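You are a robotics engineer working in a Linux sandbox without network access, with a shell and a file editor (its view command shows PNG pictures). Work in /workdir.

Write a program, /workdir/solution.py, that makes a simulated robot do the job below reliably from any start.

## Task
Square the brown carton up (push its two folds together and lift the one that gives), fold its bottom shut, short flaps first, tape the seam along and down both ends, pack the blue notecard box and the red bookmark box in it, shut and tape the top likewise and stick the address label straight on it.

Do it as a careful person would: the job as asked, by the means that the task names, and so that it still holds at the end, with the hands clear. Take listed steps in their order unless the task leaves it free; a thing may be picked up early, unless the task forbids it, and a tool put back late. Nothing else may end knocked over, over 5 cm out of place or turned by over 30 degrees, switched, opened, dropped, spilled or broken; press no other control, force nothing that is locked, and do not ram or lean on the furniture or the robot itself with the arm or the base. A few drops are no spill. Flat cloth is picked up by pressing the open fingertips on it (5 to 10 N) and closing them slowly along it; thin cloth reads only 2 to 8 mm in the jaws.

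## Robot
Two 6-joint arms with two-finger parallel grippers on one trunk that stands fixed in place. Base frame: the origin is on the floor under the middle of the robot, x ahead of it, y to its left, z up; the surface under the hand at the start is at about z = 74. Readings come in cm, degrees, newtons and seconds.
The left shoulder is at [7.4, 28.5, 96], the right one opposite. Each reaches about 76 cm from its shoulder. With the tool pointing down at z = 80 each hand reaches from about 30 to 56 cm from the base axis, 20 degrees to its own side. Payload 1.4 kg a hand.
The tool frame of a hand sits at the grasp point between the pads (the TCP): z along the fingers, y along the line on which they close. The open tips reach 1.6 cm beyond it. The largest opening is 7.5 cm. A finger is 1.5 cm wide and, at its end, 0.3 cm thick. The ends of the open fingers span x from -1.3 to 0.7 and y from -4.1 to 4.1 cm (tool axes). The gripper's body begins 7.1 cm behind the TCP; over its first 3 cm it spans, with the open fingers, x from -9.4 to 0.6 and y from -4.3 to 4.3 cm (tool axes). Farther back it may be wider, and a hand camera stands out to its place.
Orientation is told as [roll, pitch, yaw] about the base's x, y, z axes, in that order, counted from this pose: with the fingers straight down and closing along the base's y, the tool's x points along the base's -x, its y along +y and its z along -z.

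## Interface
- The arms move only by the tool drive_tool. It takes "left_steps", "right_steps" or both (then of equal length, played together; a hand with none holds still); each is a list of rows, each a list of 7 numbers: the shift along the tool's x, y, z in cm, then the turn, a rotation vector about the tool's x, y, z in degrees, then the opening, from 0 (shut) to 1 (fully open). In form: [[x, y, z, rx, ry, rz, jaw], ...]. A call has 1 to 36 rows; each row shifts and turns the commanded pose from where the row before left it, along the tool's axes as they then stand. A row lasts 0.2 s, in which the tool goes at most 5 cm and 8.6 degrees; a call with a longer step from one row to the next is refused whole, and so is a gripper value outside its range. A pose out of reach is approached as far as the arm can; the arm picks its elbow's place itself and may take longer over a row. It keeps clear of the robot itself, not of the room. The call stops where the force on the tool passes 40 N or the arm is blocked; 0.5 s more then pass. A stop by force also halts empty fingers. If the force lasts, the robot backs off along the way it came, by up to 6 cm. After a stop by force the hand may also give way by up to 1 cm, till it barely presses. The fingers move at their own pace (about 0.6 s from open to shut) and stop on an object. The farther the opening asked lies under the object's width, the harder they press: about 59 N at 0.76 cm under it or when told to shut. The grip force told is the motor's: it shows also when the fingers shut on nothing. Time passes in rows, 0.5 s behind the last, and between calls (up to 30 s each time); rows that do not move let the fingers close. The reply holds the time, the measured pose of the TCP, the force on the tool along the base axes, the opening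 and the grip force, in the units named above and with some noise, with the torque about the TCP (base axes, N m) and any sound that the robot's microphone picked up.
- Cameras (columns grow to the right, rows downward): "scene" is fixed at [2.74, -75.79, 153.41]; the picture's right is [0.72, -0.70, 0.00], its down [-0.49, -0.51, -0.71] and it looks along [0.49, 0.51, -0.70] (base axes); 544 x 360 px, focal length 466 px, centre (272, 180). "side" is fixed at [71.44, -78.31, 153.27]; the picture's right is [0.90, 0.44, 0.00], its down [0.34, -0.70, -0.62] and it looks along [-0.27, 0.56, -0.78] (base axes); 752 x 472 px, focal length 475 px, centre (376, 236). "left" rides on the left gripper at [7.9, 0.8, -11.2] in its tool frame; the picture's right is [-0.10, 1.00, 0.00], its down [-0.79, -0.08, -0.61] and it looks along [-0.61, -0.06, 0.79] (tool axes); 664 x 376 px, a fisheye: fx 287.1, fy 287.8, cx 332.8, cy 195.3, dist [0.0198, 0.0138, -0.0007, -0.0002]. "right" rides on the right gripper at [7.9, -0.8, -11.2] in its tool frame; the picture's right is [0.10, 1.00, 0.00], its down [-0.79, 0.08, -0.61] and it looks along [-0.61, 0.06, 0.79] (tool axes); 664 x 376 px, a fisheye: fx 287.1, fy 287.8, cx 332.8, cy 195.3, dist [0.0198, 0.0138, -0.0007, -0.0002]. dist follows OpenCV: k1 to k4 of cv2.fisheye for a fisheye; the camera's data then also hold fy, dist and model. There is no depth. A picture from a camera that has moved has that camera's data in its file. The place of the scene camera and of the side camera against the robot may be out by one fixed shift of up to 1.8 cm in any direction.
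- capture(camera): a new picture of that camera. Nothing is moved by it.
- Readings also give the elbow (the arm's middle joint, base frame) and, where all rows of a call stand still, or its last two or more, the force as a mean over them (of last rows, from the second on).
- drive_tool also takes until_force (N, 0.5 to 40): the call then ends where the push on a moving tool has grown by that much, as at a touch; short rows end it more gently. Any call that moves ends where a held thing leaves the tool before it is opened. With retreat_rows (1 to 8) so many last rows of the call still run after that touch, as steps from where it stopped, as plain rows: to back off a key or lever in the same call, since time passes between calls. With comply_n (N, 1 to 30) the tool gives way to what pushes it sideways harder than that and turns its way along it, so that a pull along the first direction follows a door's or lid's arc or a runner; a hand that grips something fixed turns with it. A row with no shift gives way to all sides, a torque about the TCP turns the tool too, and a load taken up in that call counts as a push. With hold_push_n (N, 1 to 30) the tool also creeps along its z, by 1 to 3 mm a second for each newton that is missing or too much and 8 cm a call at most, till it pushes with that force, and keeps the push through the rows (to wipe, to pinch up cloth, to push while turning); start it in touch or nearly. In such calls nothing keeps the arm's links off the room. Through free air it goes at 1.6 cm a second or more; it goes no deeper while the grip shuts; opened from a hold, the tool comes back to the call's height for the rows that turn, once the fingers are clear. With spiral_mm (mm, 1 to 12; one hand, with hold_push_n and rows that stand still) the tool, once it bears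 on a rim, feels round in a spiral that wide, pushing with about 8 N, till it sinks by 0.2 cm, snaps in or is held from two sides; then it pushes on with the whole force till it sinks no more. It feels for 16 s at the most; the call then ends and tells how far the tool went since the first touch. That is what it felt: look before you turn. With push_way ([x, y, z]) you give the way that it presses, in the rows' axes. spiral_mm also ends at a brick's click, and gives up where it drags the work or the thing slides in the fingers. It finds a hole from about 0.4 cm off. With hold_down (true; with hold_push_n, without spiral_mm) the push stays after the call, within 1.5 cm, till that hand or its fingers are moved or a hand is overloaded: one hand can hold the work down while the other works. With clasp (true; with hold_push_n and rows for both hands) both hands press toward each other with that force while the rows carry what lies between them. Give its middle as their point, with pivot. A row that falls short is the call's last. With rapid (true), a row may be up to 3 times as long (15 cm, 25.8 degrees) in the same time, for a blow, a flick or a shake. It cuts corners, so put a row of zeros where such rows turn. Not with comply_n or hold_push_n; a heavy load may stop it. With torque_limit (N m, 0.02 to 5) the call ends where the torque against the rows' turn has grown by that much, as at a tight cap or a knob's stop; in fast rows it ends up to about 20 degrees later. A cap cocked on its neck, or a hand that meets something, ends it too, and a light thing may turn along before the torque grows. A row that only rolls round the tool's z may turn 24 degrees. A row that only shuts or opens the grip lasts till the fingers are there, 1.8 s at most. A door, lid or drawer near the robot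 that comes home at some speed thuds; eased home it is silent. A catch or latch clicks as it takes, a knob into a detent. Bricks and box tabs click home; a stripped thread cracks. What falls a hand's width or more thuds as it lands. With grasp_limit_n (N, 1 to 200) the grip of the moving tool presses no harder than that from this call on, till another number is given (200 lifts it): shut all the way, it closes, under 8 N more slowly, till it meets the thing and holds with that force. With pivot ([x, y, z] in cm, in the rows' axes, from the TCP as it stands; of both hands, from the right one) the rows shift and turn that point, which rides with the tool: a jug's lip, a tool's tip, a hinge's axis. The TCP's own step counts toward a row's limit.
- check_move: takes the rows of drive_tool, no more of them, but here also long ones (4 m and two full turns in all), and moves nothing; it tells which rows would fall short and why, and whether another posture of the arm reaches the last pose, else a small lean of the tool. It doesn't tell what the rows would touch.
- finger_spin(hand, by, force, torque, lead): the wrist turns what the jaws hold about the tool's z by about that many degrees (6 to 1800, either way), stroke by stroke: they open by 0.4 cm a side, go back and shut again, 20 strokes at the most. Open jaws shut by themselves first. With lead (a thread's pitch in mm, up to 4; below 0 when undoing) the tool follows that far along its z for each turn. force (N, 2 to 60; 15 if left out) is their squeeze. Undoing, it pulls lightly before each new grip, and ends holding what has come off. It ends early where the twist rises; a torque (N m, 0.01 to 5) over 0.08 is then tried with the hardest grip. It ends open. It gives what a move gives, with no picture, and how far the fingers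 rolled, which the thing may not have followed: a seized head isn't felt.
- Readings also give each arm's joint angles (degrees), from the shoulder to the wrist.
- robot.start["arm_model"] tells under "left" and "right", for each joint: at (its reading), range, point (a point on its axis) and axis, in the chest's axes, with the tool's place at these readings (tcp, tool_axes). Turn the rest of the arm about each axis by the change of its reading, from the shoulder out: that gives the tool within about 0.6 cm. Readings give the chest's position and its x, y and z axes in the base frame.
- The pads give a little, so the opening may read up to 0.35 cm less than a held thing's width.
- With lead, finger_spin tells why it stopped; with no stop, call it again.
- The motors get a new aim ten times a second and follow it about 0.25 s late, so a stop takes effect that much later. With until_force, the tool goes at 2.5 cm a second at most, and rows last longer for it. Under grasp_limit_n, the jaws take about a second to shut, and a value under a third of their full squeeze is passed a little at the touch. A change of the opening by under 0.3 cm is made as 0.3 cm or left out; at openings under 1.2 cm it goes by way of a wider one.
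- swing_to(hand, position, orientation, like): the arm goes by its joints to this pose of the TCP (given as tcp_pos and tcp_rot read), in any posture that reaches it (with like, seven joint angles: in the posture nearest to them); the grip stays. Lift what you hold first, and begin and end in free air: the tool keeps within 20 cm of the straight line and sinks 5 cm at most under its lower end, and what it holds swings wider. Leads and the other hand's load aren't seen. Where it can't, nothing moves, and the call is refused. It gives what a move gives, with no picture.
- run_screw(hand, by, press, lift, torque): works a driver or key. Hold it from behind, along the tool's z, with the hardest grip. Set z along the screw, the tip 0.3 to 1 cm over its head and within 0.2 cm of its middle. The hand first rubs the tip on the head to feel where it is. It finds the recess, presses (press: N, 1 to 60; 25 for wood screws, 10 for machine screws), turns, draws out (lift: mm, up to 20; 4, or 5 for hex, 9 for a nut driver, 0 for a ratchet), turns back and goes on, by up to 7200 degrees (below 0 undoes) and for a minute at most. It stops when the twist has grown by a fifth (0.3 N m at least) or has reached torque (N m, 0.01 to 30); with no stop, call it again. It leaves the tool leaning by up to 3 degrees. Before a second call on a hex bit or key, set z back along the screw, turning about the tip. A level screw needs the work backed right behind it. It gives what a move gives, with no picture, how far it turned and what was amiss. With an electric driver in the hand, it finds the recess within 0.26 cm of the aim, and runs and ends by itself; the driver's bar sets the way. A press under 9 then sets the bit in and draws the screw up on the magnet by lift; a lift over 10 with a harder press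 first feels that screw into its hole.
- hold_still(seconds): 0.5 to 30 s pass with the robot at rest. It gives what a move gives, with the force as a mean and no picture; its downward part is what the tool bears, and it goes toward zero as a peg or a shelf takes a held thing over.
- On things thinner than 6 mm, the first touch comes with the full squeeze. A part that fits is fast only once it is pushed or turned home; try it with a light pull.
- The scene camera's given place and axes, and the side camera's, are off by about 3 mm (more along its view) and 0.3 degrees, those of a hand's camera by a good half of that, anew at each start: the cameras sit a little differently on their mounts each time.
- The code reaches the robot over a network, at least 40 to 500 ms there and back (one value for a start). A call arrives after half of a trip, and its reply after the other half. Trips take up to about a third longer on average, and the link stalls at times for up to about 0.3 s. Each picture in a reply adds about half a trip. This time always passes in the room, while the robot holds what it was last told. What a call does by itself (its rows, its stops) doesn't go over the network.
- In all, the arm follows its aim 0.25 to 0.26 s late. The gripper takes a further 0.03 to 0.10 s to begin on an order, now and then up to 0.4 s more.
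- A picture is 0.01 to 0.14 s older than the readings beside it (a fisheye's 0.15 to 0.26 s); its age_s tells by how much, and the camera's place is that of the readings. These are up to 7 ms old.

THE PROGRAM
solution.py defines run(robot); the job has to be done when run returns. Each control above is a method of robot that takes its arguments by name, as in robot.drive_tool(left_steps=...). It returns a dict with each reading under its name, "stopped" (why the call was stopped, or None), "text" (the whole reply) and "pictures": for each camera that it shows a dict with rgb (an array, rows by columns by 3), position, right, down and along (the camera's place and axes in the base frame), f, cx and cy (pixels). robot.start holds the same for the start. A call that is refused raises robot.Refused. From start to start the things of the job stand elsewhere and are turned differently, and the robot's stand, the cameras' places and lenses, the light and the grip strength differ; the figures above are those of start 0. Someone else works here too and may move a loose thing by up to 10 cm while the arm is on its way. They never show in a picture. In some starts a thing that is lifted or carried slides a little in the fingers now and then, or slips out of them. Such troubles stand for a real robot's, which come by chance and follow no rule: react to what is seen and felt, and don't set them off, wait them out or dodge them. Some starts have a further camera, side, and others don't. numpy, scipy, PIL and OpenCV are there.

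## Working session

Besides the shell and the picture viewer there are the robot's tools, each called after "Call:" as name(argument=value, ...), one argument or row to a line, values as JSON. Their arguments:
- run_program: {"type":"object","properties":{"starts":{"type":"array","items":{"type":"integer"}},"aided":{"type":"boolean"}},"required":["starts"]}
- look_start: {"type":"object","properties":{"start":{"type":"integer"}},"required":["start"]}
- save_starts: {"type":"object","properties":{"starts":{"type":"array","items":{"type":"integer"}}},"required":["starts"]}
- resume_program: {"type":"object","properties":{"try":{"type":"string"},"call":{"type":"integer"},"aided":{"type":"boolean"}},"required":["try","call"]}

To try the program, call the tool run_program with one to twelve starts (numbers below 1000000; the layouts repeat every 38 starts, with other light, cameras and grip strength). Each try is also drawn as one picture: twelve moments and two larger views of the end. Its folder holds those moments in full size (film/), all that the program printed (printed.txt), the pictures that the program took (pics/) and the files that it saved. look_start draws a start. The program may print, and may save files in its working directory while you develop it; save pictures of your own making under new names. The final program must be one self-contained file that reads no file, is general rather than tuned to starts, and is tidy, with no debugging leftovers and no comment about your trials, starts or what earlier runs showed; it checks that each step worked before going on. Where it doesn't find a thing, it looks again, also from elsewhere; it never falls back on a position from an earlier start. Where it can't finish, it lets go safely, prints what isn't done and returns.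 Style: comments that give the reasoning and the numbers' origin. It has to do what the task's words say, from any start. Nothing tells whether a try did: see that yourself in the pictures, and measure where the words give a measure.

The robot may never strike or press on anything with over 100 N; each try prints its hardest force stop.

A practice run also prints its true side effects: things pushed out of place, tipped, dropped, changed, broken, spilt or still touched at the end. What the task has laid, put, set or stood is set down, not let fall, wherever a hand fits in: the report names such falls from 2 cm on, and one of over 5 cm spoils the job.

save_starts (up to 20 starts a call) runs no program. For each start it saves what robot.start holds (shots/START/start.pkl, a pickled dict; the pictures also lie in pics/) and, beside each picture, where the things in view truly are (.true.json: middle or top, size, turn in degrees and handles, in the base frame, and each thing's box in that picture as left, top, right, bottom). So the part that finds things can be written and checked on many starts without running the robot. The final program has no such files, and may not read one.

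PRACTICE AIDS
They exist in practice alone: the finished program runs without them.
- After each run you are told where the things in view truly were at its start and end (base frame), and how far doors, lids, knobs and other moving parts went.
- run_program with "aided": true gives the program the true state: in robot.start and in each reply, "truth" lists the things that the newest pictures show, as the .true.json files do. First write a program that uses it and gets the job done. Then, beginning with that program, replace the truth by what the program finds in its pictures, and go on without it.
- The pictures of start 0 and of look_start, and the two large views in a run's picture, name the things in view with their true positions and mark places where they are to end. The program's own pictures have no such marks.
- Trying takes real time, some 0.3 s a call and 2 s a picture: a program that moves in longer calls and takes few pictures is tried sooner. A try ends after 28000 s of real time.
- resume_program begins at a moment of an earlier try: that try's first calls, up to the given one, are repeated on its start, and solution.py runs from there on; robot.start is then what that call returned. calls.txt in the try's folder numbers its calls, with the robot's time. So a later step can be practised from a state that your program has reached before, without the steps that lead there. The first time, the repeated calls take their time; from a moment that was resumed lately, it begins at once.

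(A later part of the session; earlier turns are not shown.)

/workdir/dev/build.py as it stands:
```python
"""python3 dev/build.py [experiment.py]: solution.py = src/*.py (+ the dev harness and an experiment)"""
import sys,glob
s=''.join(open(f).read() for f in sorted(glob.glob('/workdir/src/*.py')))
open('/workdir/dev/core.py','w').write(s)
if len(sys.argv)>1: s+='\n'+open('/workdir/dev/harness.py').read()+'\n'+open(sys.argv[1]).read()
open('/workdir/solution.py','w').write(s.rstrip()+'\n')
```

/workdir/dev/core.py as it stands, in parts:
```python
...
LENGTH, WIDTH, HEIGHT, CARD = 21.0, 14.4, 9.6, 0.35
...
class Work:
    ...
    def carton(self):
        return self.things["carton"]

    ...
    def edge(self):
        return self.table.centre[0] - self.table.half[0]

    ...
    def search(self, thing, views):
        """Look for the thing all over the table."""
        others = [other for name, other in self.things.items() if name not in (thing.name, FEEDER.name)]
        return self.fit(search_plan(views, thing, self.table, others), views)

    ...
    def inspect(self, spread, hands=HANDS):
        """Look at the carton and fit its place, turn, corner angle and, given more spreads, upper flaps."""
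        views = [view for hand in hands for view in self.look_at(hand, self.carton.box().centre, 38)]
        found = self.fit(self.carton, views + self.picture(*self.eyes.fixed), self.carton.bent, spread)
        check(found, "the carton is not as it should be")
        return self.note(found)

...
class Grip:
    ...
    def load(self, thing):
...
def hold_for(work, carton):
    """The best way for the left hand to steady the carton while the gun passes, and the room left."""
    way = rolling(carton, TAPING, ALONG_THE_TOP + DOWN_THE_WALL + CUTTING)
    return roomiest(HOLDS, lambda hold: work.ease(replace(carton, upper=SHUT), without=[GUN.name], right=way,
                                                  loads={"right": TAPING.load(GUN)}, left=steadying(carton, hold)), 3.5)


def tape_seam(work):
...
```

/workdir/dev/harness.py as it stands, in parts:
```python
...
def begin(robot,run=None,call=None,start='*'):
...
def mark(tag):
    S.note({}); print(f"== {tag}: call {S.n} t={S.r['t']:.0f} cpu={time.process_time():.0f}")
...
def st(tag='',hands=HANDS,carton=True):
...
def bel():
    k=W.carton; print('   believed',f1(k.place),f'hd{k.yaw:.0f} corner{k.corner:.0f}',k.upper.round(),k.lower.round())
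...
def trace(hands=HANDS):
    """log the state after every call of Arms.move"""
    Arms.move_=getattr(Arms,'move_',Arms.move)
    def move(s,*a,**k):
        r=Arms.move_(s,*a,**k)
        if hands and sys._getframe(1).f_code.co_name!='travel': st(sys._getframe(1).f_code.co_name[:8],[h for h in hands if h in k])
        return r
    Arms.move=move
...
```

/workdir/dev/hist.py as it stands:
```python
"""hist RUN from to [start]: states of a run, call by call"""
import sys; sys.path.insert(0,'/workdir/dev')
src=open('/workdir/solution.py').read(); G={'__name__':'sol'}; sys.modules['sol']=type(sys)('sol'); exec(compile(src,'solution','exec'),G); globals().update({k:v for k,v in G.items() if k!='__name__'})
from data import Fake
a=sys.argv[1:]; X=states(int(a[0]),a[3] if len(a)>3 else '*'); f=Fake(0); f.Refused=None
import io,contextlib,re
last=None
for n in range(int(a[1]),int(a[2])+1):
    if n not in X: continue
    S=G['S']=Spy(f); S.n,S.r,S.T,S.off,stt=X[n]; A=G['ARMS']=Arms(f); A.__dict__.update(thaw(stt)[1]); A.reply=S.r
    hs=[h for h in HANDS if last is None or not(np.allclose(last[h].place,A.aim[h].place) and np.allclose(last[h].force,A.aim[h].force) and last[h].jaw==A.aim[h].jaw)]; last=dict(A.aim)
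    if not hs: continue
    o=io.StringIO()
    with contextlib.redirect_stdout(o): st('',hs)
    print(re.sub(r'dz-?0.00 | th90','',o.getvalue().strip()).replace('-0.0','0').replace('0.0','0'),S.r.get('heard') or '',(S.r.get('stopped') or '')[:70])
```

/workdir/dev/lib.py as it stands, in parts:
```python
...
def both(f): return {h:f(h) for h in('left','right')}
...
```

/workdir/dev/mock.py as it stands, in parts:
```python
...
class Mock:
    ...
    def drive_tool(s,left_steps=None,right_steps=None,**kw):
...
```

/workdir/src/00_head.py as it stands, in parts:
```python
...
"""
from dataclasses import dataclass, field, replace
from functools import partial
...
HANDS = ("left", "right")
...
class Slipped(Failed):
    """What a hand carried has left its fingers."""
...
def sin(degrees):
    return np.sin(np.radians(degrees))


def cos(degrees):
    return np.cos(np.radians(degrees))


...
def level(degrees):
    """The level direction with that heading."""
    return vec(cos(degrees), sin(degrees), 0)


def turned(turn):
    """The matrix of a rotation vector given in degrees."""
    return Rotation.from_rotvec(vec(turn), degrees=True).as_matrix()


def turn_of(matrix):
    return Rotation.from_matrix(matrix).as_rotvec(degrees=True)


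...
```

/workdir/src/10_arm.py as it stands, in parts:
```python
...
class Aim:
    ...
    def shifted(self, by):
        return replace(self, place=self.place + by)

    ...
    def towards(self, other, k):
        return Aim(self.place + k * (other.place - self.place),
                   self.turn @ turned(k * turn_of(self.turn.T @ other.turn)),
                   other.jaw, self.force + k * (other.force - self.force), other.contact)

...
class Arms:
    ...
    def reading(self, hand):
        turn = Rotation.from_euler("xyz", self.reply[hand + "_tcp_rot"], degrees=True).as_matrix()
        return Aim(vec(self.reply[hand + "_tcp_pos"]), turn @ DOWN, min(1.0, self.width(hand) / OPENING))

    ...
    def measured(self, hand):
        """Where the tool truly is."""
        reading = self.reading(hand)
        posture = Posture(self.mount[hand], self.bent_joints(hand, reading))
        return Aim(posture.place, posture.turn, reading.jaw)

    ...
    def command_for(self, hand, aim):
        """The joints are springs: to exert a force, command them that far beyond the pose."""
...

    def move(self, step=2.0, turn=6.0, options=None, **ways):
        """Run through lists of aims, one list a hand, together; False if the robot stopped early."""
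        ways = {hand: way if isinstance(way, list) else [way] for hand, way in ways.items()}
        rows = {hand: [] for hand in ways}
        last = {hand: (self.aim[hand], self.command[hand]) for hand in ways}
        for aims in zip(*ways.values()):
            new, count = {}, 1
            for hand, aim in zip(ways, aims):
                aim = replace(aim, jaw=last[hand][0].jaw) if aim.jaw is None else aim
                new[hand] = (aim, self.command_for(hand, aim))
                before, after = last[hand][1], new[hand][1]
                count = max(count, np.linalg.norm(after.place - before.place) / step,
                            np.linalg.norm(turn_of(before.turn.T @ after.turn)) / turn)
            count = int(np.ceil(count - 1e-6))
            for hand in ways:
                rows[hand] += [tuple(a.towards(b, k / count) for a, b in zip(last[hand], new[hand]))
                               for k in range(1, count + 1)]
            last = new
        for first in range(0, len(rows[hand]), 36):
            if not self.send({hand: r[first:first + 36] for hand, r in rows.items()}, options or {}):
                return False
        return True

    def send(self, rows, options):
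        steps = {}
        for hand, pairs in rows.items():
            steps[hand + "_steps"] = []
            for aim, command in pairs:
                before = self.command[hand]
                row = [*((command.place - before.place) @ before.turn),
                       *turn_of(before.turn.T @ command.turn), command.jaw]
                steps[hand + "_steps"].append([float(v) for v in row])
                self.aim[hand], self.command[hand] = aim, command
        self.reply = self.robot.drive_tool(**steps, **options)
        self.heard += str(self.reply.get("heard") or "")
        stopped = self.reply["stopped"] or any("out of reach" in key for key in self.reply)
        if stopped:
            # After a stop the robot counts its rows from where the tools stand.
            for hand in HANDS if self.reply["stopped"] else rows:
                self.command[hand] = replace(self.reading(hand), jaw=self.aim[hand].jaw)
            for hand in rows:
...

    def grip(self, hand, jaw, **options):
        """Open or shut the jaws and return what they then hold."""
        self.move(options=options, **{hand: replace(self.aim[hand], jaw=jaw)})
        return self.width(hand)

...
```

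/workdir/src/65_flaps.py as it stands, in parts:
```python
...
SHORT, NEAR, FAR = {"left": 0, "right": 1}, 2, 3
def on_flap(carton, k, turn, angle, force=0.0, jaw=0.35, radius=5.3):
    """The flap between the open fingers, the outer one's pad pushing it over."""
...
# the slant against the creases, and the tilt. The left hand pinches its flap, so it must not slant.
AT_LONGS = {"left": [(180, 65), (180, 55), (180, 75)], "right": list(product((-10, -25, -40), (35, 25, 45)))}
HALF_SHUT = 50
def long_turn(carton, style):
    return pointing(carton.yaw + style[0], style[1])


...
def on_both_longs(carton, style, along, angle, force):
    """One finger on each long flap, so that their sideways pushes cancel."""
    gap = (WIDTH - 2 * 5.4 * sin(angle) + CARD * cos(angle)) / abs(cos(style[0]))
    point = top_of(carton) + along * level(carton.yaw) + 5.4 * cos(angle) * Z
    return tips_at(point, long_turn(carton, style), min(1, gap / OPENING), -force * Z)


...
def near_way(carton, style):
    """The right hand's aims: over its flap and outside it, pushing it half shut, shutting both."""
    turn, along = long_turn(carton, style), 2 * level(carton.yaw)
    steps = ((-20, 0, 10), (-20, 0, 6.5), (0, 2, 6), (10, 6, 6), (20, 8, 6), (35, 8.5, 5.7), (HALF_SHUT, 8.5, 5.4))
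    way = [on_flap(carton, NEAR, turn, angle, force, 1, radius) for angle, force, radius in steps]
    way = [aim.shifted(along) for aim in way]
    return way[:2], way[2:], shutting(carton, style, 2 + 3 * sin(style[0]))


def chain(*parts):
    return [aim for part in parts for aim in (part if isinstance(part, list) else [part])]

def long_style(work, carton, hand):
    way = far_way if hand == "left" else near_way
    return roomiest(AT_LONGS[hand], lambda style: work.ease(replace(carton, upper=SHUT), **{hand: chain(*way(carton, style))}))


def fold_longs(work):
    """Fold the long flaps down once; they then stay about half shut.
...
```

```bash
cd /workdir; python3 - <<'E'
s=open('src/65_flaps.py').read()
s=s.replace("list(product((-10, -25, -40), (35, 25, 45)))","list(product((-10, -20, -28), (35, 45, 25)))")
s=s.replace("gap = (WIDTH - 2 * 5.4 * sin(angle) + CARD * cos(angle)) / abs(cos(style[0]))","gap = (WIDTH - 2 * 5.4 * sin(angle) + CARD * cos(angle) + 1.5 * abs(sin(style[0]))) / abs(cos(style[0]))")
s=s.replace('''    """The right hand's aims: over its flap and outside it, pushing it half shut, shutting both."""
    turn, along = long_turn(carton, style), 2 * level(carton.yaw)
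    steps = ((-20, 0, 10), (-20, 0, 6.5), (0, 2, 6), (10, 6, 6), (20, 8, 6), (35, 8.5, 5.7), (HALF_SHUT, 8.5, 5.4))
    way = [on_flap(carton, NEAR, turn, angle, force, 1, radius) for angle, force, radius in steps]
    way = [aim.shifted(along) for aim in way]
''','''    """The right hand's aims: over its flap and outside it, pushing it half shut, shutting both.

    While one finger pushes, the hand is rolled so that the other passes over the far flap's edge.
    """
    d = level(carton.yaw)
    steps = ((-20, 0, 10, 18), (-20, 0, 6.5, 18), (0, 2, 6, 18), (10, 6, 6, 18), (20, 8, 6, 18), (35, 8.5, 5.8, 18),
             (HALF_SHUT, 8.5, 5.5, 12))
    way = [on_flap(carton, NEAR, turned(-roll * d) @ long_turn(carton, style), angle, force, 1, radius).shifted(2 * d)
           for angle, force, radius, roll in steps]
''')
open('src/65_flaps.py','w').write(s)
s=open('src/10_arm.py').read()
i=s.index('    def move(self'); j=s.index('    def grip(self')
s=s[:i]+'''    def move(self, step=2.0, turn=6.0, options=None, **ways):
        """Run through lists of aims, one list a hand, together; False if the robot stopped early."""
        ways = {hand: way if isinstance(way, list) else [way] for hand, way in ways.items()}
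        rows = {hand: [] for hand in ways}
        last = {hand: (self.aim[hand], self.command[hand]) for hand in ways}
        for aims in zip(*ways.values()):
            new, count = {}, 1
            for hand, aim in zip(ways, aims):
                aim = replace(aim, jaw=last[hand][0].jaw) if aim.jaw is None else aim
                new[hand] = (aim, self.command_for(hand, aim))
                before, after = last[hand][1], new[hand][1]
                count = max(count, np.linalg.norm(after.place - before.place) / step,
                            np.linalg.norm(turn_of(before.turn.T @ after.turn)) / turn)
            count = int(np.ceil(count - 1e-6))
            for hand in ways:
                rows[hand] += [tuple(a.towards(b, k / count) for a, b in zip(last[hand], new[hand]))
                               for k in range(1, count + 1)]
            last = new
        for first in range(0, len(rows[hand]), 36):
            pressing = {other: aim for other, aim in self.aim.items() if other not in ways and aim.force.any()}
            if self.send({hand: r[first:first + 36] for hand, r in rows.items()}, options or {}):
                continue
            stop = self.reply["stopped"] or ""
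            if "left the tool" not in stop:
                return False
            if any(self.load[hand].weight for hand in ways if hand in stop or len(ways) == 1):
                raise Slipped(stop)
            # The robot also says so when card that lay between open fingers moves away.
            row = re.search(r"row (\\d+)", stop)
            done = min(first + (int(row[1]) if row else 36), len(rows[hand]) - 1)
            ways = {hand: [aim for aim, _ in r[done:]] for hand, r in rows.items()}
            return self.move(step, turn, options, **ways, **{h: [aim] * len(ways[hand]) for h, aim in pressing.items()})
        return True

    def send(self, rows, options):
        steps = {}
        for hand, pairs in rows.items():
            steps[hand + "_steps"] = []
            for aim, command in pairs:
                before = self.command[hand]
                row = [*((command.place - before.place) @ before.turn),
                       *turn_of(before.turn.T @ command.turn), command.jaw]
                steps[hand + "_steps"].append([float(v) for v in row])
                self.aim[hand], self.command[hand] = aim, command
        self.reply = self.robot.drive_tool(**steps, **options)
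        self.heard += str(self.reply.get("heard") or "")
        stopped = self.reply["stopped"] or any("out of reach" in key for key in self.reply)
        if stopped:
            # After a stop the robot counts its rows from where the tools stand.
            for hand in HANDS if self.reply["stopped"] else rows:
                self.command[hand] = replace(self.reading(hand), jaw=self.aim[hand].jaw)
                self.aim[hand] = replace(self.measured(hand), jaw=self.aim[hand].jaw)
        return not stopped

'''+s[j:]
open('src/10_arm.py','w').write(s)
s=open('src/00_head.py').read()
s=s.replace("from dataclasses import","import re\nfrom dataclasses import")
open('src/00_head.py','w').write(s)
E
grep -h "STOP" runs/*/log.txt | sed -E 's/#[0-9]+//; s/row [0-9]+/row N/' | sort | uniq -c | sort -rn | cut -c1-260 | head -20
cat > x/e.py <<'E'
def run(robot):
    w=begin(robot,67,178); c=w.carton
    print('>',[long_style(w,c,h) for h in HANDS], near_way(c,(-20,35))[1][0].turn[:,2]@level(c.yaw-90))
    fold_longs(w); w.inspect((1,1,4,2,2,2,6,6)); bel(); st(); mark('longs')
    trace(); print('>',hold_for(w,w.carton))
    tape_seam(w)
E
python3 dev/build.py x/e.py; python3 dev/mock.py 18
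```

```text
      3    STOP stopped in row N (right hand): the held thing left the tool; the commanded pose is now the measured one
      2     STOP stopped in row N (right hand): the held thing left the tool; the commanded pose is now the measured one
      1     STOP stopped in row N (right hand): the arm was blocked (hand on the other arm); the commanded pose is now the measured one
      1     STOP stopped in row N (left hand): the arm was blocked (forearm on the other arm); the commanded pose is now the measured one
      1     STOP stopped in row N (left hand): the arm was blocked (arm near the other arm); the commanded pose is now the measured one
18 ok 56c 464r 7p 1s look=1.4/0s > [((180, 65), np.float64(6.757018800907266)), ((-20, 35), np.float64(2.7536009644074397))] 0.4397051246447703 > ((5, -105, 72, -80), np.float64(3.0038900273093665))
```

Call:
resume_program(
  try="067_start18",
  call=178,
  aided=true,
)

```text
start 18: the program crashed; ended at 449 s after 43 calls; force stops 0; side effects: order carton back bottom is still touched; order carton front bottom is still touched; picture: runs/068_start18/film.png
truly, at the start (base frame, cm): brown carton middle [45.7, -18.2, 74.2], turned 1.0 degrees; blue notecard box middle [44.0, 5.3, 75.6], turned -154.0 degrees; brown carton inside top [45.8, -22.4, 81.6], turned 1.0 degrees; red bookmark box middle [40.8, 20.9, 75.3], turned 110.0 degrees; address label middle [59.3, 10.5, 81.5], turned -69.0 degrees; brown carton left wall middle [42.4, -18.3, 74.8], turned to 2.0 degrees (shut 90.0, open 0.0); brown carton left top flap middle [42.3, -10.2, 74.8], turned to 0.0 degrees (shut 90.0, open 0.0); brown carton left bottom flap middle [42.6, -26.4, 74.8], turned to 0.0 degrees (shut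 90.0, open 0.0); brown carton front top flap middle [45.5, -9.7, 74.2], turned to 0.0 degrees (shut 90.0, open 0.0); brown carton front bottom flap middle [45.9, -26.7, 74.2], turned to 0.0 degrees (shut 90.0, open 0.0); label feeder middle [62.5, 11.8, 77.7], turned -69.0 degrees; brown carton back top flap middle [60.0, -9.4, 75.1], turned to 0.0 degrees (shut 90.0, open 0.0); brown carton back wall middle [60.2, -17.9, 75.1], turned to 178.0 degrees (shut 90.0, open 0.0); brown carton back bottom flap middle [60.3, -26.4, 75.1], turned to 0.0 degrees (shut 90.0, open 0.0); brown carton right top flap middle [63.3, -9.8, 74.4], turned to -0.0 degrees (shut 90.0, open 0.0); red tape gun middle [49.5, -47.6, 76.9], turned 10.0 degrees
truly, at the end (base frame, cm): brown carton middle [35.0, -18.3, 86.1], turned -53.0 degrees; blue notecard box middle [52.6, 28.5, 75.6], turned -180.0 degrees; brown carton inside top [40.9, -13.8, 90.4], turned -53.0 degrees; red bookmark box middle [40.8, 20.9, 75.3], turned 110.0 degrees; address label middle [59.3, 10.5, 81.5], turned -69.0 degrees; brown carton left bottom flap middle [36.7, -8.6, 90.6], turned to 89.9 degrees (shut 90.0, open 0.0); brown carton back bottom flap middle [44.4, -11.9, 92.3], turned to 68.9 degrees (shut 90.0, open 0.0); brown carton front bottom flap middle [37.7, -16.2, 92.1], turned to 71.3 degrees (shut 90.0, open 0.0); brown carton right bottom flap middle [45.4, -19.6, 90.6], turned to 89.9 degrees (shut 90.0, open 0.0); brown carton left wall middle [34.6, -5.6, 86.1], turned to 87.3 degrees (shut 90.0, open 0.0); brown carton back wall middle [47.2, -9.8, 86.1], turned to 92.7 degrees (shut 90.0, open 0.0); brown carton right wall middle [47.5, -22.6, 86.1], turned to 87.3 degrees (shut 90.0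, open 0.0); red tape gun middle [55.9, -58.3, 76.9], turned 65.0 degrees; brown carton left top flap middle [34.6, -5.6, 78.0], turned to 0.3 degrees (shut 90.0, open 0.0); brown carton back top flap middle [47.2, -9.9, 77.6], turned to 0.3 degrees (shut 90.0, open 0.0); brown carton front top flap middle [35.1, -18.2, 77.6], turned to 2.1 degrees (shut 90.0, open 0.0)
truly, parts that move: brown carton left wall turns from 90 (shut) to 0 (open) degrees: 2 at the start, 2 to 89.7 on the way, 87.3 at the end; brown carton left top flap turns from 90 (shut) to 0 (open) degrees: 0 at the start, 0 to 0.3 on the way, 0.3 at the end; brown carton left bottom flap turns from 90 (shut) to 0 (open) degrees: 0 at the start, -16 to 143.8 on the way, 89.9 at the end; brown carton front top flap turns from 90 (shut) to 0 (open) degrees: 0 at the start, -0.2 to 2.4 on the way, 2.1 at the end; brown carton front bottom flap turns from 90 (shut) to 0 (open) degrees: 0 at the start, -1.4 to 90.3 on the way, 71.3 at the end; brown carton back top flap turns from 90 (shut) to 0 (open) degrees: 0 at the start, -0.1 to 2.4 on the way, 0.3 at the end; brown carton back wall turns from 90 (shut) to 0 (open) degrees: 178 at the start, 90.3 to 178 on the way, 92.7 at the end; brown carton back bottom flap turns from 90 (shut) to 0 (open) degrees: 0 at the start, -28.2 to 90.3 on the way, 68.9 at the end
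Traceback (most recent call last):
  File "solution.py", line 1973, in run
    tape_seam(w)
    ~~~~~~~~~^^^
  File "solution.py", line 1781, in tape_seam
    work.travel(GUN.name, right=first)
    ~~~~~~~~~~~^^^^^^^^^^^^^^^^^^^^^^^
  File "solution.py", line 1046, in travel
    self.arms.travel(hand, aims[hand], self.boxes(*without))
    ~~~~~~~~~~~~~~~~^^^^^^^^^^^^^^^^^^^^^^^^^^^^^^^^^^^^^^^^
  File "solution.py", line 462, in travel
    if self.move(step=4.5, turn=8.4, **{hand: way}):
       ~~~~~~~~~^^^^^^^^^^^^^^^^^^^^^^^^^^^^^^^^^^^
  File "solution.py", line 1940, in move
    r=Arms.move_(s,*a,**k)
  File "solution.py", line 348, in move
    raise Slipped(stop)
<run_path>.Slipped: stopped in row 11 (right hand): the held thing left the tool; the commanded pose is now the measured one
```

```bash
cd /workdir; python3 dev/hist.py 68 187 199; ./lg | sed 's/tape_sea//' | grep -v "^#.*\(pick\|grip\)"
```

```text
#187  c[42.2 -14.4 86.1] hd128 th90 sh88 B:87,89,15,51 T:0,0,1,1 L e[0 -0.1 0.1] F[-5.6 -2.9 -8.7] w0.2 R e[0.3 0.2 0] F[4.1 3.0 -0.2] w7.5  
#188  c[42.3 -14.4 86.1] hd128 th90 sh88 B:87,88,21,51 T:0,0,1,2 L e[0.1 -0.1 0.1] F[-7.1 -3.8 -8.5] w0.2 R e[0.1 -0.1 0] F[6.0 5.3 -3.0] w7.5  
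#189  c[42.3 -14.4 86.1] hd129 th90 sh88 B:88,88,43,50 T:0,0,1,2 L e[0.1 -0.1 0.1] F[-6.6 -3.6 -8.7] w0.2 R e[0.6 0.3 -0.2] F[4.5 3.0 -2.6] w7.5  
#190  c[42.3 -14.4 86.1] hd129 th90 sh88 B:89,88,62,51 T:0,0,1,1 L e[0 -0.1 0.1] F[-5.5 -2.6 -8.6] w0.2 R e[0.8 0.4 -0.5] F[3.1 1.5 -3.1] w7.5  
#191  c[42.1 -14.6 86.1] hd128 th90 sh89 B:88,88,58,50 T:0,0,1,0 L e[0.1 0.1 0] F[-1.0 0.3 0.4] w0.2 R e[0.4 0 -0.6] F[-0.6 -0.3 -7.5] w7.5  
#192  c[42.1 -14.6 86.1] hd128 th90 sh89 B:88,88,58,50 T:0,0,1,0 L e[0.2 0.1 0.1] F[-0.7 0.1 0] w2.2  
#193  c[42.1 -14.6 86.1] hd128 th90 sh89 B:88,88,58,50 T:0,0,1,0 L e[0.1 -0.1 -0.4] F[-4.4 2.7 3.0] w2.3  
#194  c[42.1 -14.6 86.1] hd128 th90 sh89 B:88,88,58,51 T:0,0,1,0 R e[0.4 0 -0.6] F[-0.6 -0.4 -11.1] w7.5  
#195  c[41.9 -14.7 86.1] hd127 th90 sh90 B:88,88,68,60 T:0,0,1,-0 R e[0.5 0 -0.5] F[-0.6 -0.2 -11.7] w6.1  
#196  c[42.0 -14.7 86.1] hd127 th90 sh90 B:89,89,77,72 T:0,0,1,0 R e[0.5 0.1 -0.4] F[-0.6 -0.3 -11.9] w5.2  
#197  c[41.9 -14.7 86.1] hd127 th90 sh90 B:90,90,88,87 T:0,0,1,0 R e[0.5 -0.1 -0.7] F[-0.7 -0.2 -11.2] w4.5  
#198  c[41.9 -14.7 86.1] hd127 th90 sh90 B:90,90,90,90 T:0,0,1,0 R e[0.5 0 0] F[-0.4 0.5 -13.7] w4.5  
#199  c[41.7 -14.2 86.1] hd127 th90 sh87 B:89,89,47,46 T:0,0,1,1 R e[0.1 0.3 -0.3] F[-0.4 -1.8 2.5] w7.5  
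> [((180, 65), (6.757018800907266)), ((-20, 35), (2.7536009644074397))] 0.4397051246447703
   believed [41.6 -14.1 86.2] hd128 corner94 [86. 86. 45. 46.] [0. 0. 0. 0.]
#208  c[41.7 -14.2 86.1] hd127 sh87 B:89,89,47,46 T:0,0,1,1 L e[0 0 0] F[0 -0.1 -0.1] w2.3 R e[0 0.3 -0.1] F[-0.5 -0.6 0.7] w7.5
== longs: call 208 t=419 cpu=2
> ((5, -105, 72, -80), (3.002754089814272))
#219  c[41.6 -14.3 86.1] hd127 sh87 T:0,0,2,0 L e[0.2 0 0.6] F[0.3 -0.9 -15.7] w3.6
#220  c[41.6 -14.3 86.1] hd127 sh87 T:0,0,2,0 R e[0 0.3 -0.4] F[-0.7 -0.2 5.7] w2.2
   #221 STOP stopped in row 11 (right hand): the held thing left the tool; the commanded pose is now the measured one
```

```bash
cd /workdir && wc -l src/*.py && python3 dev/hist.py 68 208 222
```

```text
  101 src/00_head.py
  365 src/10_arm.py
  200 src/20_eyes.py
  255 src/30_shapes.py
  229 src/40_room.py
  157 src/50_carry.py
  204 src/60_square.py
  207 src/65_flaps.py
   80 src/70_tape.py
   39 src/90_job.py
 1837 total
#208  c[41.7 -14.2 86.1] hd127 th90 sh87 B:89,89,47,46 T:0,0,1,1 L e[0 0 0] F[0 -0.1 -0.1] w2.3 R e[0 0.3 -0.1] F[-0.5 -0.6 0.7] w7.5  
#209  c[41.7 -14.2 86.1] hd127 th90 sh87 B:89,89,47,46 T:0,0,1,1 R e[0.1 0.5 0] F[-0.5 -0.7 0.4] w5.3  
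#210  c[41.7 -14.2 86.1] hd127 th90 sh87 B:89,89,47,46 T:0,0,1,1 R e[0.1 0.5 0] F[-0.5 -0.4 0.3] w5.3  
#215  c[41.7 -14.2 86.1] hd127 th90 sh87 B:89,89,47,46 T:0,0,1,1 R e[0.2 0.2 0.1] F[-0.4 -0.3 0.1] w5.3  
#216  c[41.7 -14.2 86.1] hd127 th90 sh87 B:89,89,47,46 T:0,0,1,1 R e[0.2 0.4 0.1] F[-0.8 -0.4 0.4] w5.3  
#217  c[41.7 -14.2 86.1] hd127 th90 sh87 B:89,89,47,46 T:0,0,1,1 R e[0.1 0.3 0.1] F[-0.6 -0.3 0.2] w2.2  
#218  c[41.7 -14.2 86.1] hd127 th90 sh87 B:89,89,47,46 T:0,0,1,1 L e[-0.1 0 0.3] F[0.5 -0.5 -0.7] w7.5  
#219  c[41.6 -14.3 86.1] hd127 th90 sh87 B:90,90,90,90 T:0,0,2,0 L e[0.2 0 0.6] F[0.3 -0.9 -15.7] w3.6  
#220  c[41.6 -14.3 86.1] hd127 th90 sh87 B:90,90,90,90 T:0,0,2,0 R e[0 0.3 -0.4] F[-0.7 -0.2 5.7] w2.2  
#221  c[41.6 -14.3 86.1] hd127 th90 sh87 B:90,90,71,69 T:0,0,2,0 R e[-11.0 -19.3 -10.5] F[54.5 27.1 1.6] w0  stopped in row 11 (right hand): the held thing left the tool; the comm
```

```bash
cd /workdir && cat src/00_head.py src/10_arm.py
```

```text
"""Square a flat carton up, close and tape its bottom, pack it, close and tape its top, label it.

Lengths are in cm, angles in degrees, forces in N, all in the robot's base frame.
"""
import re
from dataclasses import dataclass, field, replace
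from functools import partial
from itertools import combinations, islice, product

import cv2
import numpy as np
from scipy.optimize import least_squares
from scipy.spatial.transform import Rotation

X, Y, Z = np.eye(3)
HANDS = ("left", "right")
TABLE = 74.0


class Failed(Exception):
    """A step did not work; the message says what was missing."""


class Slipped(Failed):
    """What a hand carried has left its fingers."""


# ---------------------------------------------------------------- geometry

def vec(*values):
    return np.array(values if len(values) > 1 else values[0], float)


def unit(v):
    return vec(v) / np.linalg.norm(v)


def sin(degrees):
    return np.sin(np.radians(degrees))


def cos(degrees):
    return np.cos(np.radians(degrees))


def wrap(degrees, period=360):
    return (degrees + period / 2) % period - period / 2


def heading(v):
    return np.degrees(np.arctan2(v[1], v[0]))


def level(degrees):
    """The level direction with that heading."""
    return vec(cos(degrees), sin(degrees), 0)


def turned(turn):
    """The matrix of a rotation vector given in degrees."""
    return Rotation.from_rotvec(vec(turn), degrees=True).as_matrix()


def turn_of(matrix):
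    return Rotation.from_matrix(matrix).as_rotvec(degrees=True)


def axes(z, x):
    """Tool axes with z along the fingers and x as near to the given x as can be."""
    z = unit(z)
    x = unit(x - z * (z @ x))
    return np.c_[x, np.cross(z, x), z]


DOWN = np.diag([-1.0, 1.0, -1.0])


def pointing(towards, tilt, roll=0):
    """Fingers tilted from straight down towards a heading; at roll 0 the camera is behind them."""
    return turned(Z * towards) @ turned(-Y * tilt) @ DOWN @ turned(Z * roll)


@dataclass
class Box:
    centre: np.ndarray
    axes: np.ndarray
    half: np.ndarray

    def distance(self, points):
        out = np.abs((points - self.centre) @ self.axes) - self.half
        return np.linalg.norm(np.maximum(out, 0), axis=-1) + np.minimum(out.max(axis=-1), 0)

    def corners(self):
        signs = vec([(x, y, z) for x in (-1, 1) for y in (-1, 1) for z in (-1, 1)])
        return self.centre + (signs * self.half) @ self.axes.T


def on_table(place, yaw, size):
    return Box(vec(place[0], place[1], TABLE + size[2] / 2), turned(Z * yaw), vec(size) / 2)


# ---------------------------------------------------------------- the arms

# Lengths and limits as robot.start["arm_model"] gives them. The joints are counted alike for
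# both arms: heading, shoulder, elbow, wrist pitch, wrist yaw (0 = straight), roll.
UPPER_ARM, FOREARM, ELBOW_SET, WRIST_LINK = 26.4, 25.23, 13.76, 7.42
TCP_FROM_WRIST = vec(4.46, 0, 16.6)
LOWEST = vec(-140, -88, 15, -88, -88, -118)
HIGHEST = vec(140, 118, 175, 88, 88, 118)
# N cm per degree: how far the joints trail their command under a load.
STIFFNESS = vec(140, 140, 140, 18, 18, 18)
# Beyond that, gears and links give by this share more, which the readings do not show.
UNREAD_GIVE = 0.046
TIP = vec(0, 0, 1.6)
OPENING = 7.5
# The beam that carries the arms, and the mast on it.
TRUNK = (Box(vec(0, 0, 84), np.eye(3), vec(15, 45, 5)), Box(vec(-6, 0, 130), np.eye(3), vec(4, 4, 45)))


@dataclass
class Mount:
    """Where an arm's shoulder stands, how it leans, and by how much each joint's reading is off."""
    place: np.ndarray
    turn: np.ndarray = field(default_factory=lambda: np.eye(3))
    offsets: np.ndarray = field(default_factory=lambda: np.zeros(6))


# What the robot believes of itself; its readings and commands are in these terms.
BELIEVED = {"left": Mount(vec(6, 30, 96)), "right": Mount(vec(6, -30, 96))}


def joints_for(mount, place, turn):
    wrist = (place - turn @ TCP_FROM_WRIST - mount.place) @ mount.turn
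    turn = mount.turn.T @ turn
    out = level(heading(wrist))
    fingers = turn[:, 2]
    pitch = np.arctan2(fingers @ out, -fingers[2])
    reach = wrist @ out - 2 - WRIST_LINK * np.sin(pitch)
    height = wrist[2] + WRIST_LINK * np.cos(pitch)
    span = (reach ** 2 + height ** 2 - UPPER_ARM ** 2 - FOREARM ** 2) / (2 * UPPER_ARM * FOREARM)
    bend = np.arccos(np.clip(span, -1, 1))
    lean = np.arctan2(reach, height) - np.arctan2(FOREARM * np.sin(bend),
                                                  UPPER_ARM + FOREARM * np.cos(bend))
    back = -out * np.cos(pitch) - Z * np.sin(pitch)
    yaw = np.arcsin(np.clip(fingers[1] * out[0] - fingers[0] * out[1], -1, 1))
    roll = np.arctan2(turn[:, 0] @ np.cross(fingers, back), turn[:, 0] @ back)
    q = np.degrees([0, lean, bend, np.pi - pitch - lean - bend, yaw, roll])
    return q + vec(heading(wrist), 0, ELBOW_SET, -ELBOW_SET, 0, 0) - mount.offsets


def slack(q):
    """Degrees left to the nearest joint limit; below 0 the pose is out of reach."""
    return np.minimum(q - LOWEST, HIGHEST - q).min(axis=-1)


class Posture:
    """Where the links are, for one set of joint angles or a whole array of them."""

    def __init__(self, mount, q):
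        a = np.moveaxis(q + mount.offsets, -1, 0)[..., None]
        ahead, left, up = mount.turn.T
        out = ahead * cos(a[0]) + left * sin(a[0])
        side = np.cross(up, out)

        def in_plane(from_up):
            return out * sin(from_up) + up * cos(from_up)

        self.root = mount.place
        self.shoulder = mount.place + 2 * out
        self.elbow = self.shoulder + UPPER_ARM * in_plane(a[1])
        self.forearm_root = self.elbow + 6 * in_plane(a[1] + a[2] - 90)
        self.knuckle = self.elbow + FOREARM * in_plane(a[1] + a[2] - ELBOW_SET)
        link = in_plane(a[1] + a[2] + a[3])
        self.front = in_plane(a[1] + a[2] + a[3] - 90)
        self.wrist = self.knuckle + WRIST_LINK * link
        z = link * cos(a[4]) + side * sin(a[4])
        x = -self.front * cos(a[5]) - np.cross(z, self.front) * sin(a[5])
        self.turn = np.stack([x, np.cross(z, x), z], axis=-1)
        self.place = self.wrist + self.turn @ TCP_FROM_WRIST
        self.joint_axes = (up, side, side, side, self.front, z)

    def torques(self, force, point):
        pivots = (self.root, self.shoulder, self.elbow, self.knuckle, self.wrist, self.wrist)
        return vec([axis @ np.cross(point - pivot, force) for axis, pivot in zip(self.joint_axes, pivots)])

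    def sag(self):
        """How far the arm's own weight turns each joint without its reading showing it."""
        weights = ((13, (self.shoulder + self.elbow) / 2, 2), (12, (self.elbow + self.knuckle) / 2, 3),
                   (4, self.wrist, 4), (10, self.wrist + self.turn @ vec(1, 0, 5), 6))
        torque = sum(self.torques(-weight * Z, point) * (np.arange(6) < joints)
                     for weight, point, joints in weights)
        return UNREAD_GIVE * torque / STIFFNESS

    def balls(self, in_hand):
        """Centres and radii of balls that fill the arm; in_hand lists those of the tool."""
        links = [(self.shoulder + (self.elbow - self.shoulder) * k, 4.5) for k in (0.3, 0.55, 0.8, 1)]
        links += [(self.forearm_root + (self.knuckle - self.forearm_root) * k, 3.8)
                  for k in np.linspace(0, 1, 6)]
        links += [(self.wrist + 6 * self.front, 4.3), (self.knuckle + 4 * self.front, 3)]
        held = self.place[..., None, :] + in_hand[:, :3] @ np.swapaxes(self.turn, -1, -2)
        centres = np.concatenate([np.stack([c for c, _ in links], axis=-2), held], axis=-2)
        return centres, np.r_[[r for _, r in links], in_hand[:, 3]]


def hand_balls(jaw):
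    """The gripper as balls (x, y, z, radius in the tool frame): wedge fingers, body, camera."""
    gap = jaw * OPENING / 2
    balls = [(-4.46, 0, z, 3.2) for z in (-11, -14, -17)]
    balls += [(2, 0, -12.5, 1), (4.5, 0, -12.5, 1), (8.3, 0, -12.6, 2.1)]
    balls += [(x, y, -8.6, 1.9) for x in (-7.9, -4.4, -0.9) for y in (-2.8, 2.8)]
    for s in (-1, 1):
        balls += [(-0.2, s * (gap + 0.15), 0.9, 0.7), (-0.6, s * (gap + 0.3), -0.8, 1.1)]
        balls += [(x, s * (0.8 * gap + 0.5), -3, 1.3) for x in (-0.6, -2.6)]
        balls += [(x, s * (0.6 * gap + 0.9), -5.6, 1.5) for x in (-0.8, -4.4)]
    return vec(balls)


# So many of an arm's balls come before those of the fingers.
ABOVE_FINGERS = 24


def gap_to(balls, boxes):
    centres, radii = balls
    # The first two balls, next to the shoulder, always lie close to the trunk.
    gaps = [(box.distance(centres[..., 2:, :]) - radii[2:]).min(axis=-1) for box in TRUNK]
    return np.min(gaps + [(box.distance(centres) - radii).min(axis=-1) for box in boxes], axis=0)


def gap_between(first, second):
    apart = np.linalg.norm(first[0][..., None, :] - second[0][..., None, :, :], axis=-1)
    return (apart - first[1][:, None] - second[1]).min(axis=(-1, -2))


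def other_than(hand):
    return HANDS[hand == "left"]


@dataclass
class Aim:
    """A pose for the TCP, the jaws' opening, and a force to exert through a point in the tool's frame."""
    place: np.ndarray
    turn: np.ndarray
    jaw: float = None
    force: np.ndarray = field(default_factory=lambda: np.zeros(3))
    contact: np.ndarray = field(default_factory=TIP.copy)

    def shifted(self, by):
        return replace(self, place=self.place + by)

    def backed(self, by):
        return Aim(self.place - by * self.turn[:, 2], self.turn, self.jaw)

    def towards(self, other, k):
        return Aim(self.place + k * (other.place - self.place),
                   self.turn @ turned(k * turn_of(self.turn.T @ other.turn)),
                   other.jaw, self.force + k * (other.force - self.force), other.contact)

    @property
    def tip(self):
        return self.place + self.turn @ TIP


def tips_at(point, turn, jaw=None, force=(0, 0, 0)):
    return Aim(point - turn @ TIP, turn, jaw, vec(force))


@dataclass
class Load:
    """What a hand carries, in its tool frame."""
    weight: float = 0.0
    centre: np.ndarray = field(default_factory=lambda: np.zeros(3))
    balls: np.ndarray = field(default_factory=lambda: np.zeros((0, 4)))


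class Arms:
    """Moves the arms to absolute poses, allowing for their softness and keeping clear of things."""

    def __init__(self, robot):
        self.robot = robot
        self.reply = robot.start
        self.mount = dict(BELIEVED)
        self.load = {hand: Load() for hand in HANDS}
        self.command = {hand: self.reading(hand) for hand in HANDS}
        self.aim = {hand: self.measured(hand) for hand in HANDS}
        self.random = np.random.default_rng(0)
        self.heard = ""

    def reading(self, hand):
        turn = Rotation.from_euler("xyz", self.reply[hand + "_tcp_rot"], degrees=True).as_matrix()
        return Aim(vec(self.reply[hand + "_tcp_pos"]), turn @ DOWN, min(1.0, self.width(hand) / OPENING))

    def bent_joints(self, hand, reading):
        """The joint angles behind a reading, with what they give unseen under weight and load."""
        q, commanded = (joints_for(BELIEVED[hand], a.place, a.turn) for a in (reading, self.command[hand]))
        return q + Posture(BELIEVED[hand], q).sag() + UNREAD_GIVE * (q - commanded)

    def measured(self, hand):
        """Where the tool truly is."""
        reading = self.reading(hand)
        posture = Posture(self.mount[hand], self.bent_joints(hand, reading))
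        return Aim(posture.place, posture.turn, reading.jaw)

    def width(self, hand):
        return max(0.0, self.reply[hand + "_grip_width"])

    def joints(self, hand, aim=None):
        aim = aim or self.aim[hand]
        return joints_for(self.mount[hand], aim.place, aim.turn)

    def command_for(self, hand, aim):
        """The joints are springs: to exert a force, command them that far beyond the pose."""
        q = self.joints(hand, aim)
        if slack(q) < -1:
            raise Failed(f"the {hand} hand cannot reach {aim.place.round()}")
        posture, load = Posture(self.mount[hand], q), self.load[hand]
        torque = posture.torques(aim.force, aim.place + aim.turn @ aim.contact)
        torque += posture.torques(load.weight * Z, aim.place + aim.turn @ load.centre)
        q = q - posture.sag() + (1 + UNREAD_GIVE) * torque / STIFFNESS
        posture = Posture(BELIEVED[hand], np.clip(q, LOWEST + 1.5, HIGHEST - 1.5))
        return Aim(posture.place, posture.turn, aim.jaw)

    def move(self, step=2.0, turn=6.0, options=None, **ways):
        """Run through lists of aims, one list a hand, together; False if the robot stopped early."""
        ways = {hand: way if isinstance(way, list) else [way] for hand, way in ways.items()}
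        rows = {hand: [] for hand in ways}
        last = {hand: (self.aim[hand], self.command[hand]) for hand in ways}
        for aims in zip(*ways.values()):
            new, count = {}, 1
            for hand, aim in zip(ways, aims):
                aim = replace(aim, jaw=last[hand][0].jaw) if aim.jaw is None else aim
                new[hand] = (aim, self.command_for(hand, aim))
                before, after = last[hand][1], new[hand][1]
                count = max(count, np.linalg.norm(after.place - before.place) / step,
                            np.linalg.norm(turn_of(before.turn.T @ after.turn)) / turn)
            count = int(np.ceil(count - 1e-6))
            for hand in ways:
                rows[hand] += [tuple(a.towards(b, k / count) for a, b in zip(last[hand], new[hand]))
                               for k in range(1, count + 1)]
            last = new
        for first in range(0, len(rows[hand]), 36):
            pressing = {other: aim for other, aim in self.aim.items() if other not in ways and aim.force.any()}
            if self.send({hand: r[first:first + 36] for hand, r in rows.items()}, options or {}):
                continue
            stop = self.reply["stopped"] or ""
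            if "left the tool" not in stop:
                return False
            if any(self.load[hand].weight for hand in ways if hand in stop or len(ways) == 1):
                raise Slipped(stop)
            # The robot also says so when card that lay between open fingers moves away.
            row = re.search(r"row (\d+)", stop)
            done = min(first + (int(row[1]) if row else 36), len(rows[hand]) - 1)
            ways = {hand: [aim for aim, _ in r[done:]] for hand, r in rows.items()}
            return self.move(step, turn, options, **ways, **{h: [aim] * len(ways[hand]) for h, aim in pressing.items()})
        return True

    def send(self, rows, options):
        steps = {}
        for hand, pairs in rows.items():
            steps[hand + "_steps"] = []
            for aim, command in pairs:
                before = self.command[hand]
                row = [*((command.place - before.place) @ before.turn),
                       *turn_of(before.turn.T @ command.turn), command.jaw]
                steps[hand + "_steps"].append([float(v) for v in row])
                self.aim[hand], self.command[hand] = aim, command
        self.reply = self.robot.drive_tool(**steps, **options)
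        self.heard += str(self.reply.get("heard") or "")
        stopped = self.reply["stopped"] or any("out of reach" in key for key in self.reply)
        if stopped:
            # After a stop the robot counts its rows from where the tools stand.
            for hand in HANDS if self.reply["stopped"] else rows:
                self.command[hand] = replace(self.reading(hand), jaw=self.aim[hand].jaw)
                self.aim[hand] = replace(self.measured(hand), jaw=self.aim[hand].jaw)
        return not stopped

    def grip(self, hand, jaw, **options):
        """Open or shut the jaws and return what they then hold."""
        self.move(options=options, **{hand: replace(self.aim[hand], jaw=jaw)})
        return self.width(hand)

    def balls(self, hand, q, jaw=None, load=None):
        in_hand = hand_balls(self.aim[hand].jaw if jaw is None else jaw)
        return Posture(self.mount[hand], q).balls(np.r_[in_hand, (load or self.load[hand]).balls])

    def clearance(self, hand, q, boxes, jaw=None):
        """The least gap between that arm, at joint angles q, and the boxes, the trunk and its twin."""
        balls, other = self.balls(hand, q, jaw), other_than(hand)
        return np.minimum(gap_to(balls, boxes), gap_between(balls, self.balls(other, self.joints(other))))

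    def ease(self, boxes, touched=(), loads=None, **ways):
        """The room in cm that the ways would leave; 4 degrees of a joint or 0.5 cm of reach count as 1.

        The fingers and their load may meet the touched boxes, and the hand come 2 cm closer to them.
        """
        room, balls = np.inf, []
        for hand, way in ways.items():
            way = way if isinstance(way, list) else [way]
            q = vec([self.joints(hand, aim) for aim in way])
            unreached = (UPPER_ARM + FOREARM) * (1 - cos((q[:, 2].min() - ELBOW_SET) / 2))
            room = min(room, slack(q).min() / 4, 2 * unreached)
            if room < 0:
                return room - 5
            centres, radii = self.balls(hand, q, max(aim.jaw or 0 for aim in way), (loads or {}).get(hand))
            balls.append((centres, radii))
            room = min(room, gap_to(balls[-1], boxes).min(),
                       gap_to((centres[:, :ABOVE_FINGERS], radii[:ABOVE_FINGERS] - 2), touched).min())
        return min(room, gap_between(*balls).min()) if len(balls) == 2 else room

    def route(self, hand, goal, boxes, jaw, margin):
        """Joint-space corners of a short way to the goal that keeps the margin, or None."""
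        start = self.joints(hand)
        lever = vec(1, 1, 0.8, 0.5, 0.45, 0.3)
        ends = [(q, self.clearance(hand, q, boxes, jaw) - 0.3) for q in (start, goal)]

        def length(a, b):
            return np.linalg.norm((a - b) * lever, axis=-1)

        def free(a, b):
            q = np.linspace(a, b, int(length(a, b) / 2.5) + 2)
            # Close to its ends the way may be as tight as they are.
            need = np.min([gap + 0.12 * length(q, end) for end, gap in ends], axis=0)
            return (self.clearance(hand, q, boxes, jaw) >= np.minimum(need, margin)).all()

        if free(start, goal):
            return [start, goal]
        for spread in (15, 30, 45):
            mix = self.random.uniform(-0.1, 1.1, (400, 1))
            via = start + mix * (goal - start) + self.random.normal(0, spread, (400, 6))
            via = via[slack(via) > 6]
            via = via[self.clearance(hand, via, boxes, jaw) > margin]
            via = via[np.argsort(length(via, start) + length(via, goal))][:70]
            near, far = [], []
            for q in via:
                from_start, to_goal = free(start, q), free(q, goal)
                if from_start and to_goal:
                    return [start, q, goal]
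                near += [q] * bool(from_start)
                far += [q] * bool(to_goal)
            pairs = sorted(((a, b) for a in near for b in far),
                           key=lambda p: length(start, p[0]) + length(*p) + length(p[1], goal))
            for a, b in pairs[:80]:
                if free(a, b):
                    return [start, a, b, goal]
        return None

    def travel(self, hand, aim, boxes):
        """Go through free air to the aim."""
        goal = self.joints(hand, aim)
        if slack(goal) < 0:
            raise Failed(f"the {hand} hand cannot reach {aim.place.round()}")
        jaw = self.aim[hand].jaw if aim.jaw is None else aim.jaw
        widest = max(jaw, self.aim[hand].jaw)
        for _ in range(3):
            # The tool cuts corners and trails its command by up to 2 cm in a quick move.
            corners = self.route(hand, goal, boxes, widest, 3) or self.route(hand, goal, boxes, widest, 1)
            if corners is None:
                break
            way = []
            for a, b in zip(corners, corners[1:]):
                posture = Posture(self.mount[hand], np.linspace(a, b, int(np.abs(a - b).max() / 4) + 2)[1:])
                way += [Aim(p, t, jaw) for p, t in zip(posture.place, posture.turn)]
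            if self.move(step=4.5, turn=8.4, **{hand: way}):
                return
        raise Failed(f"the {hand} hand finds no free way to {aim.place.round()}")
```

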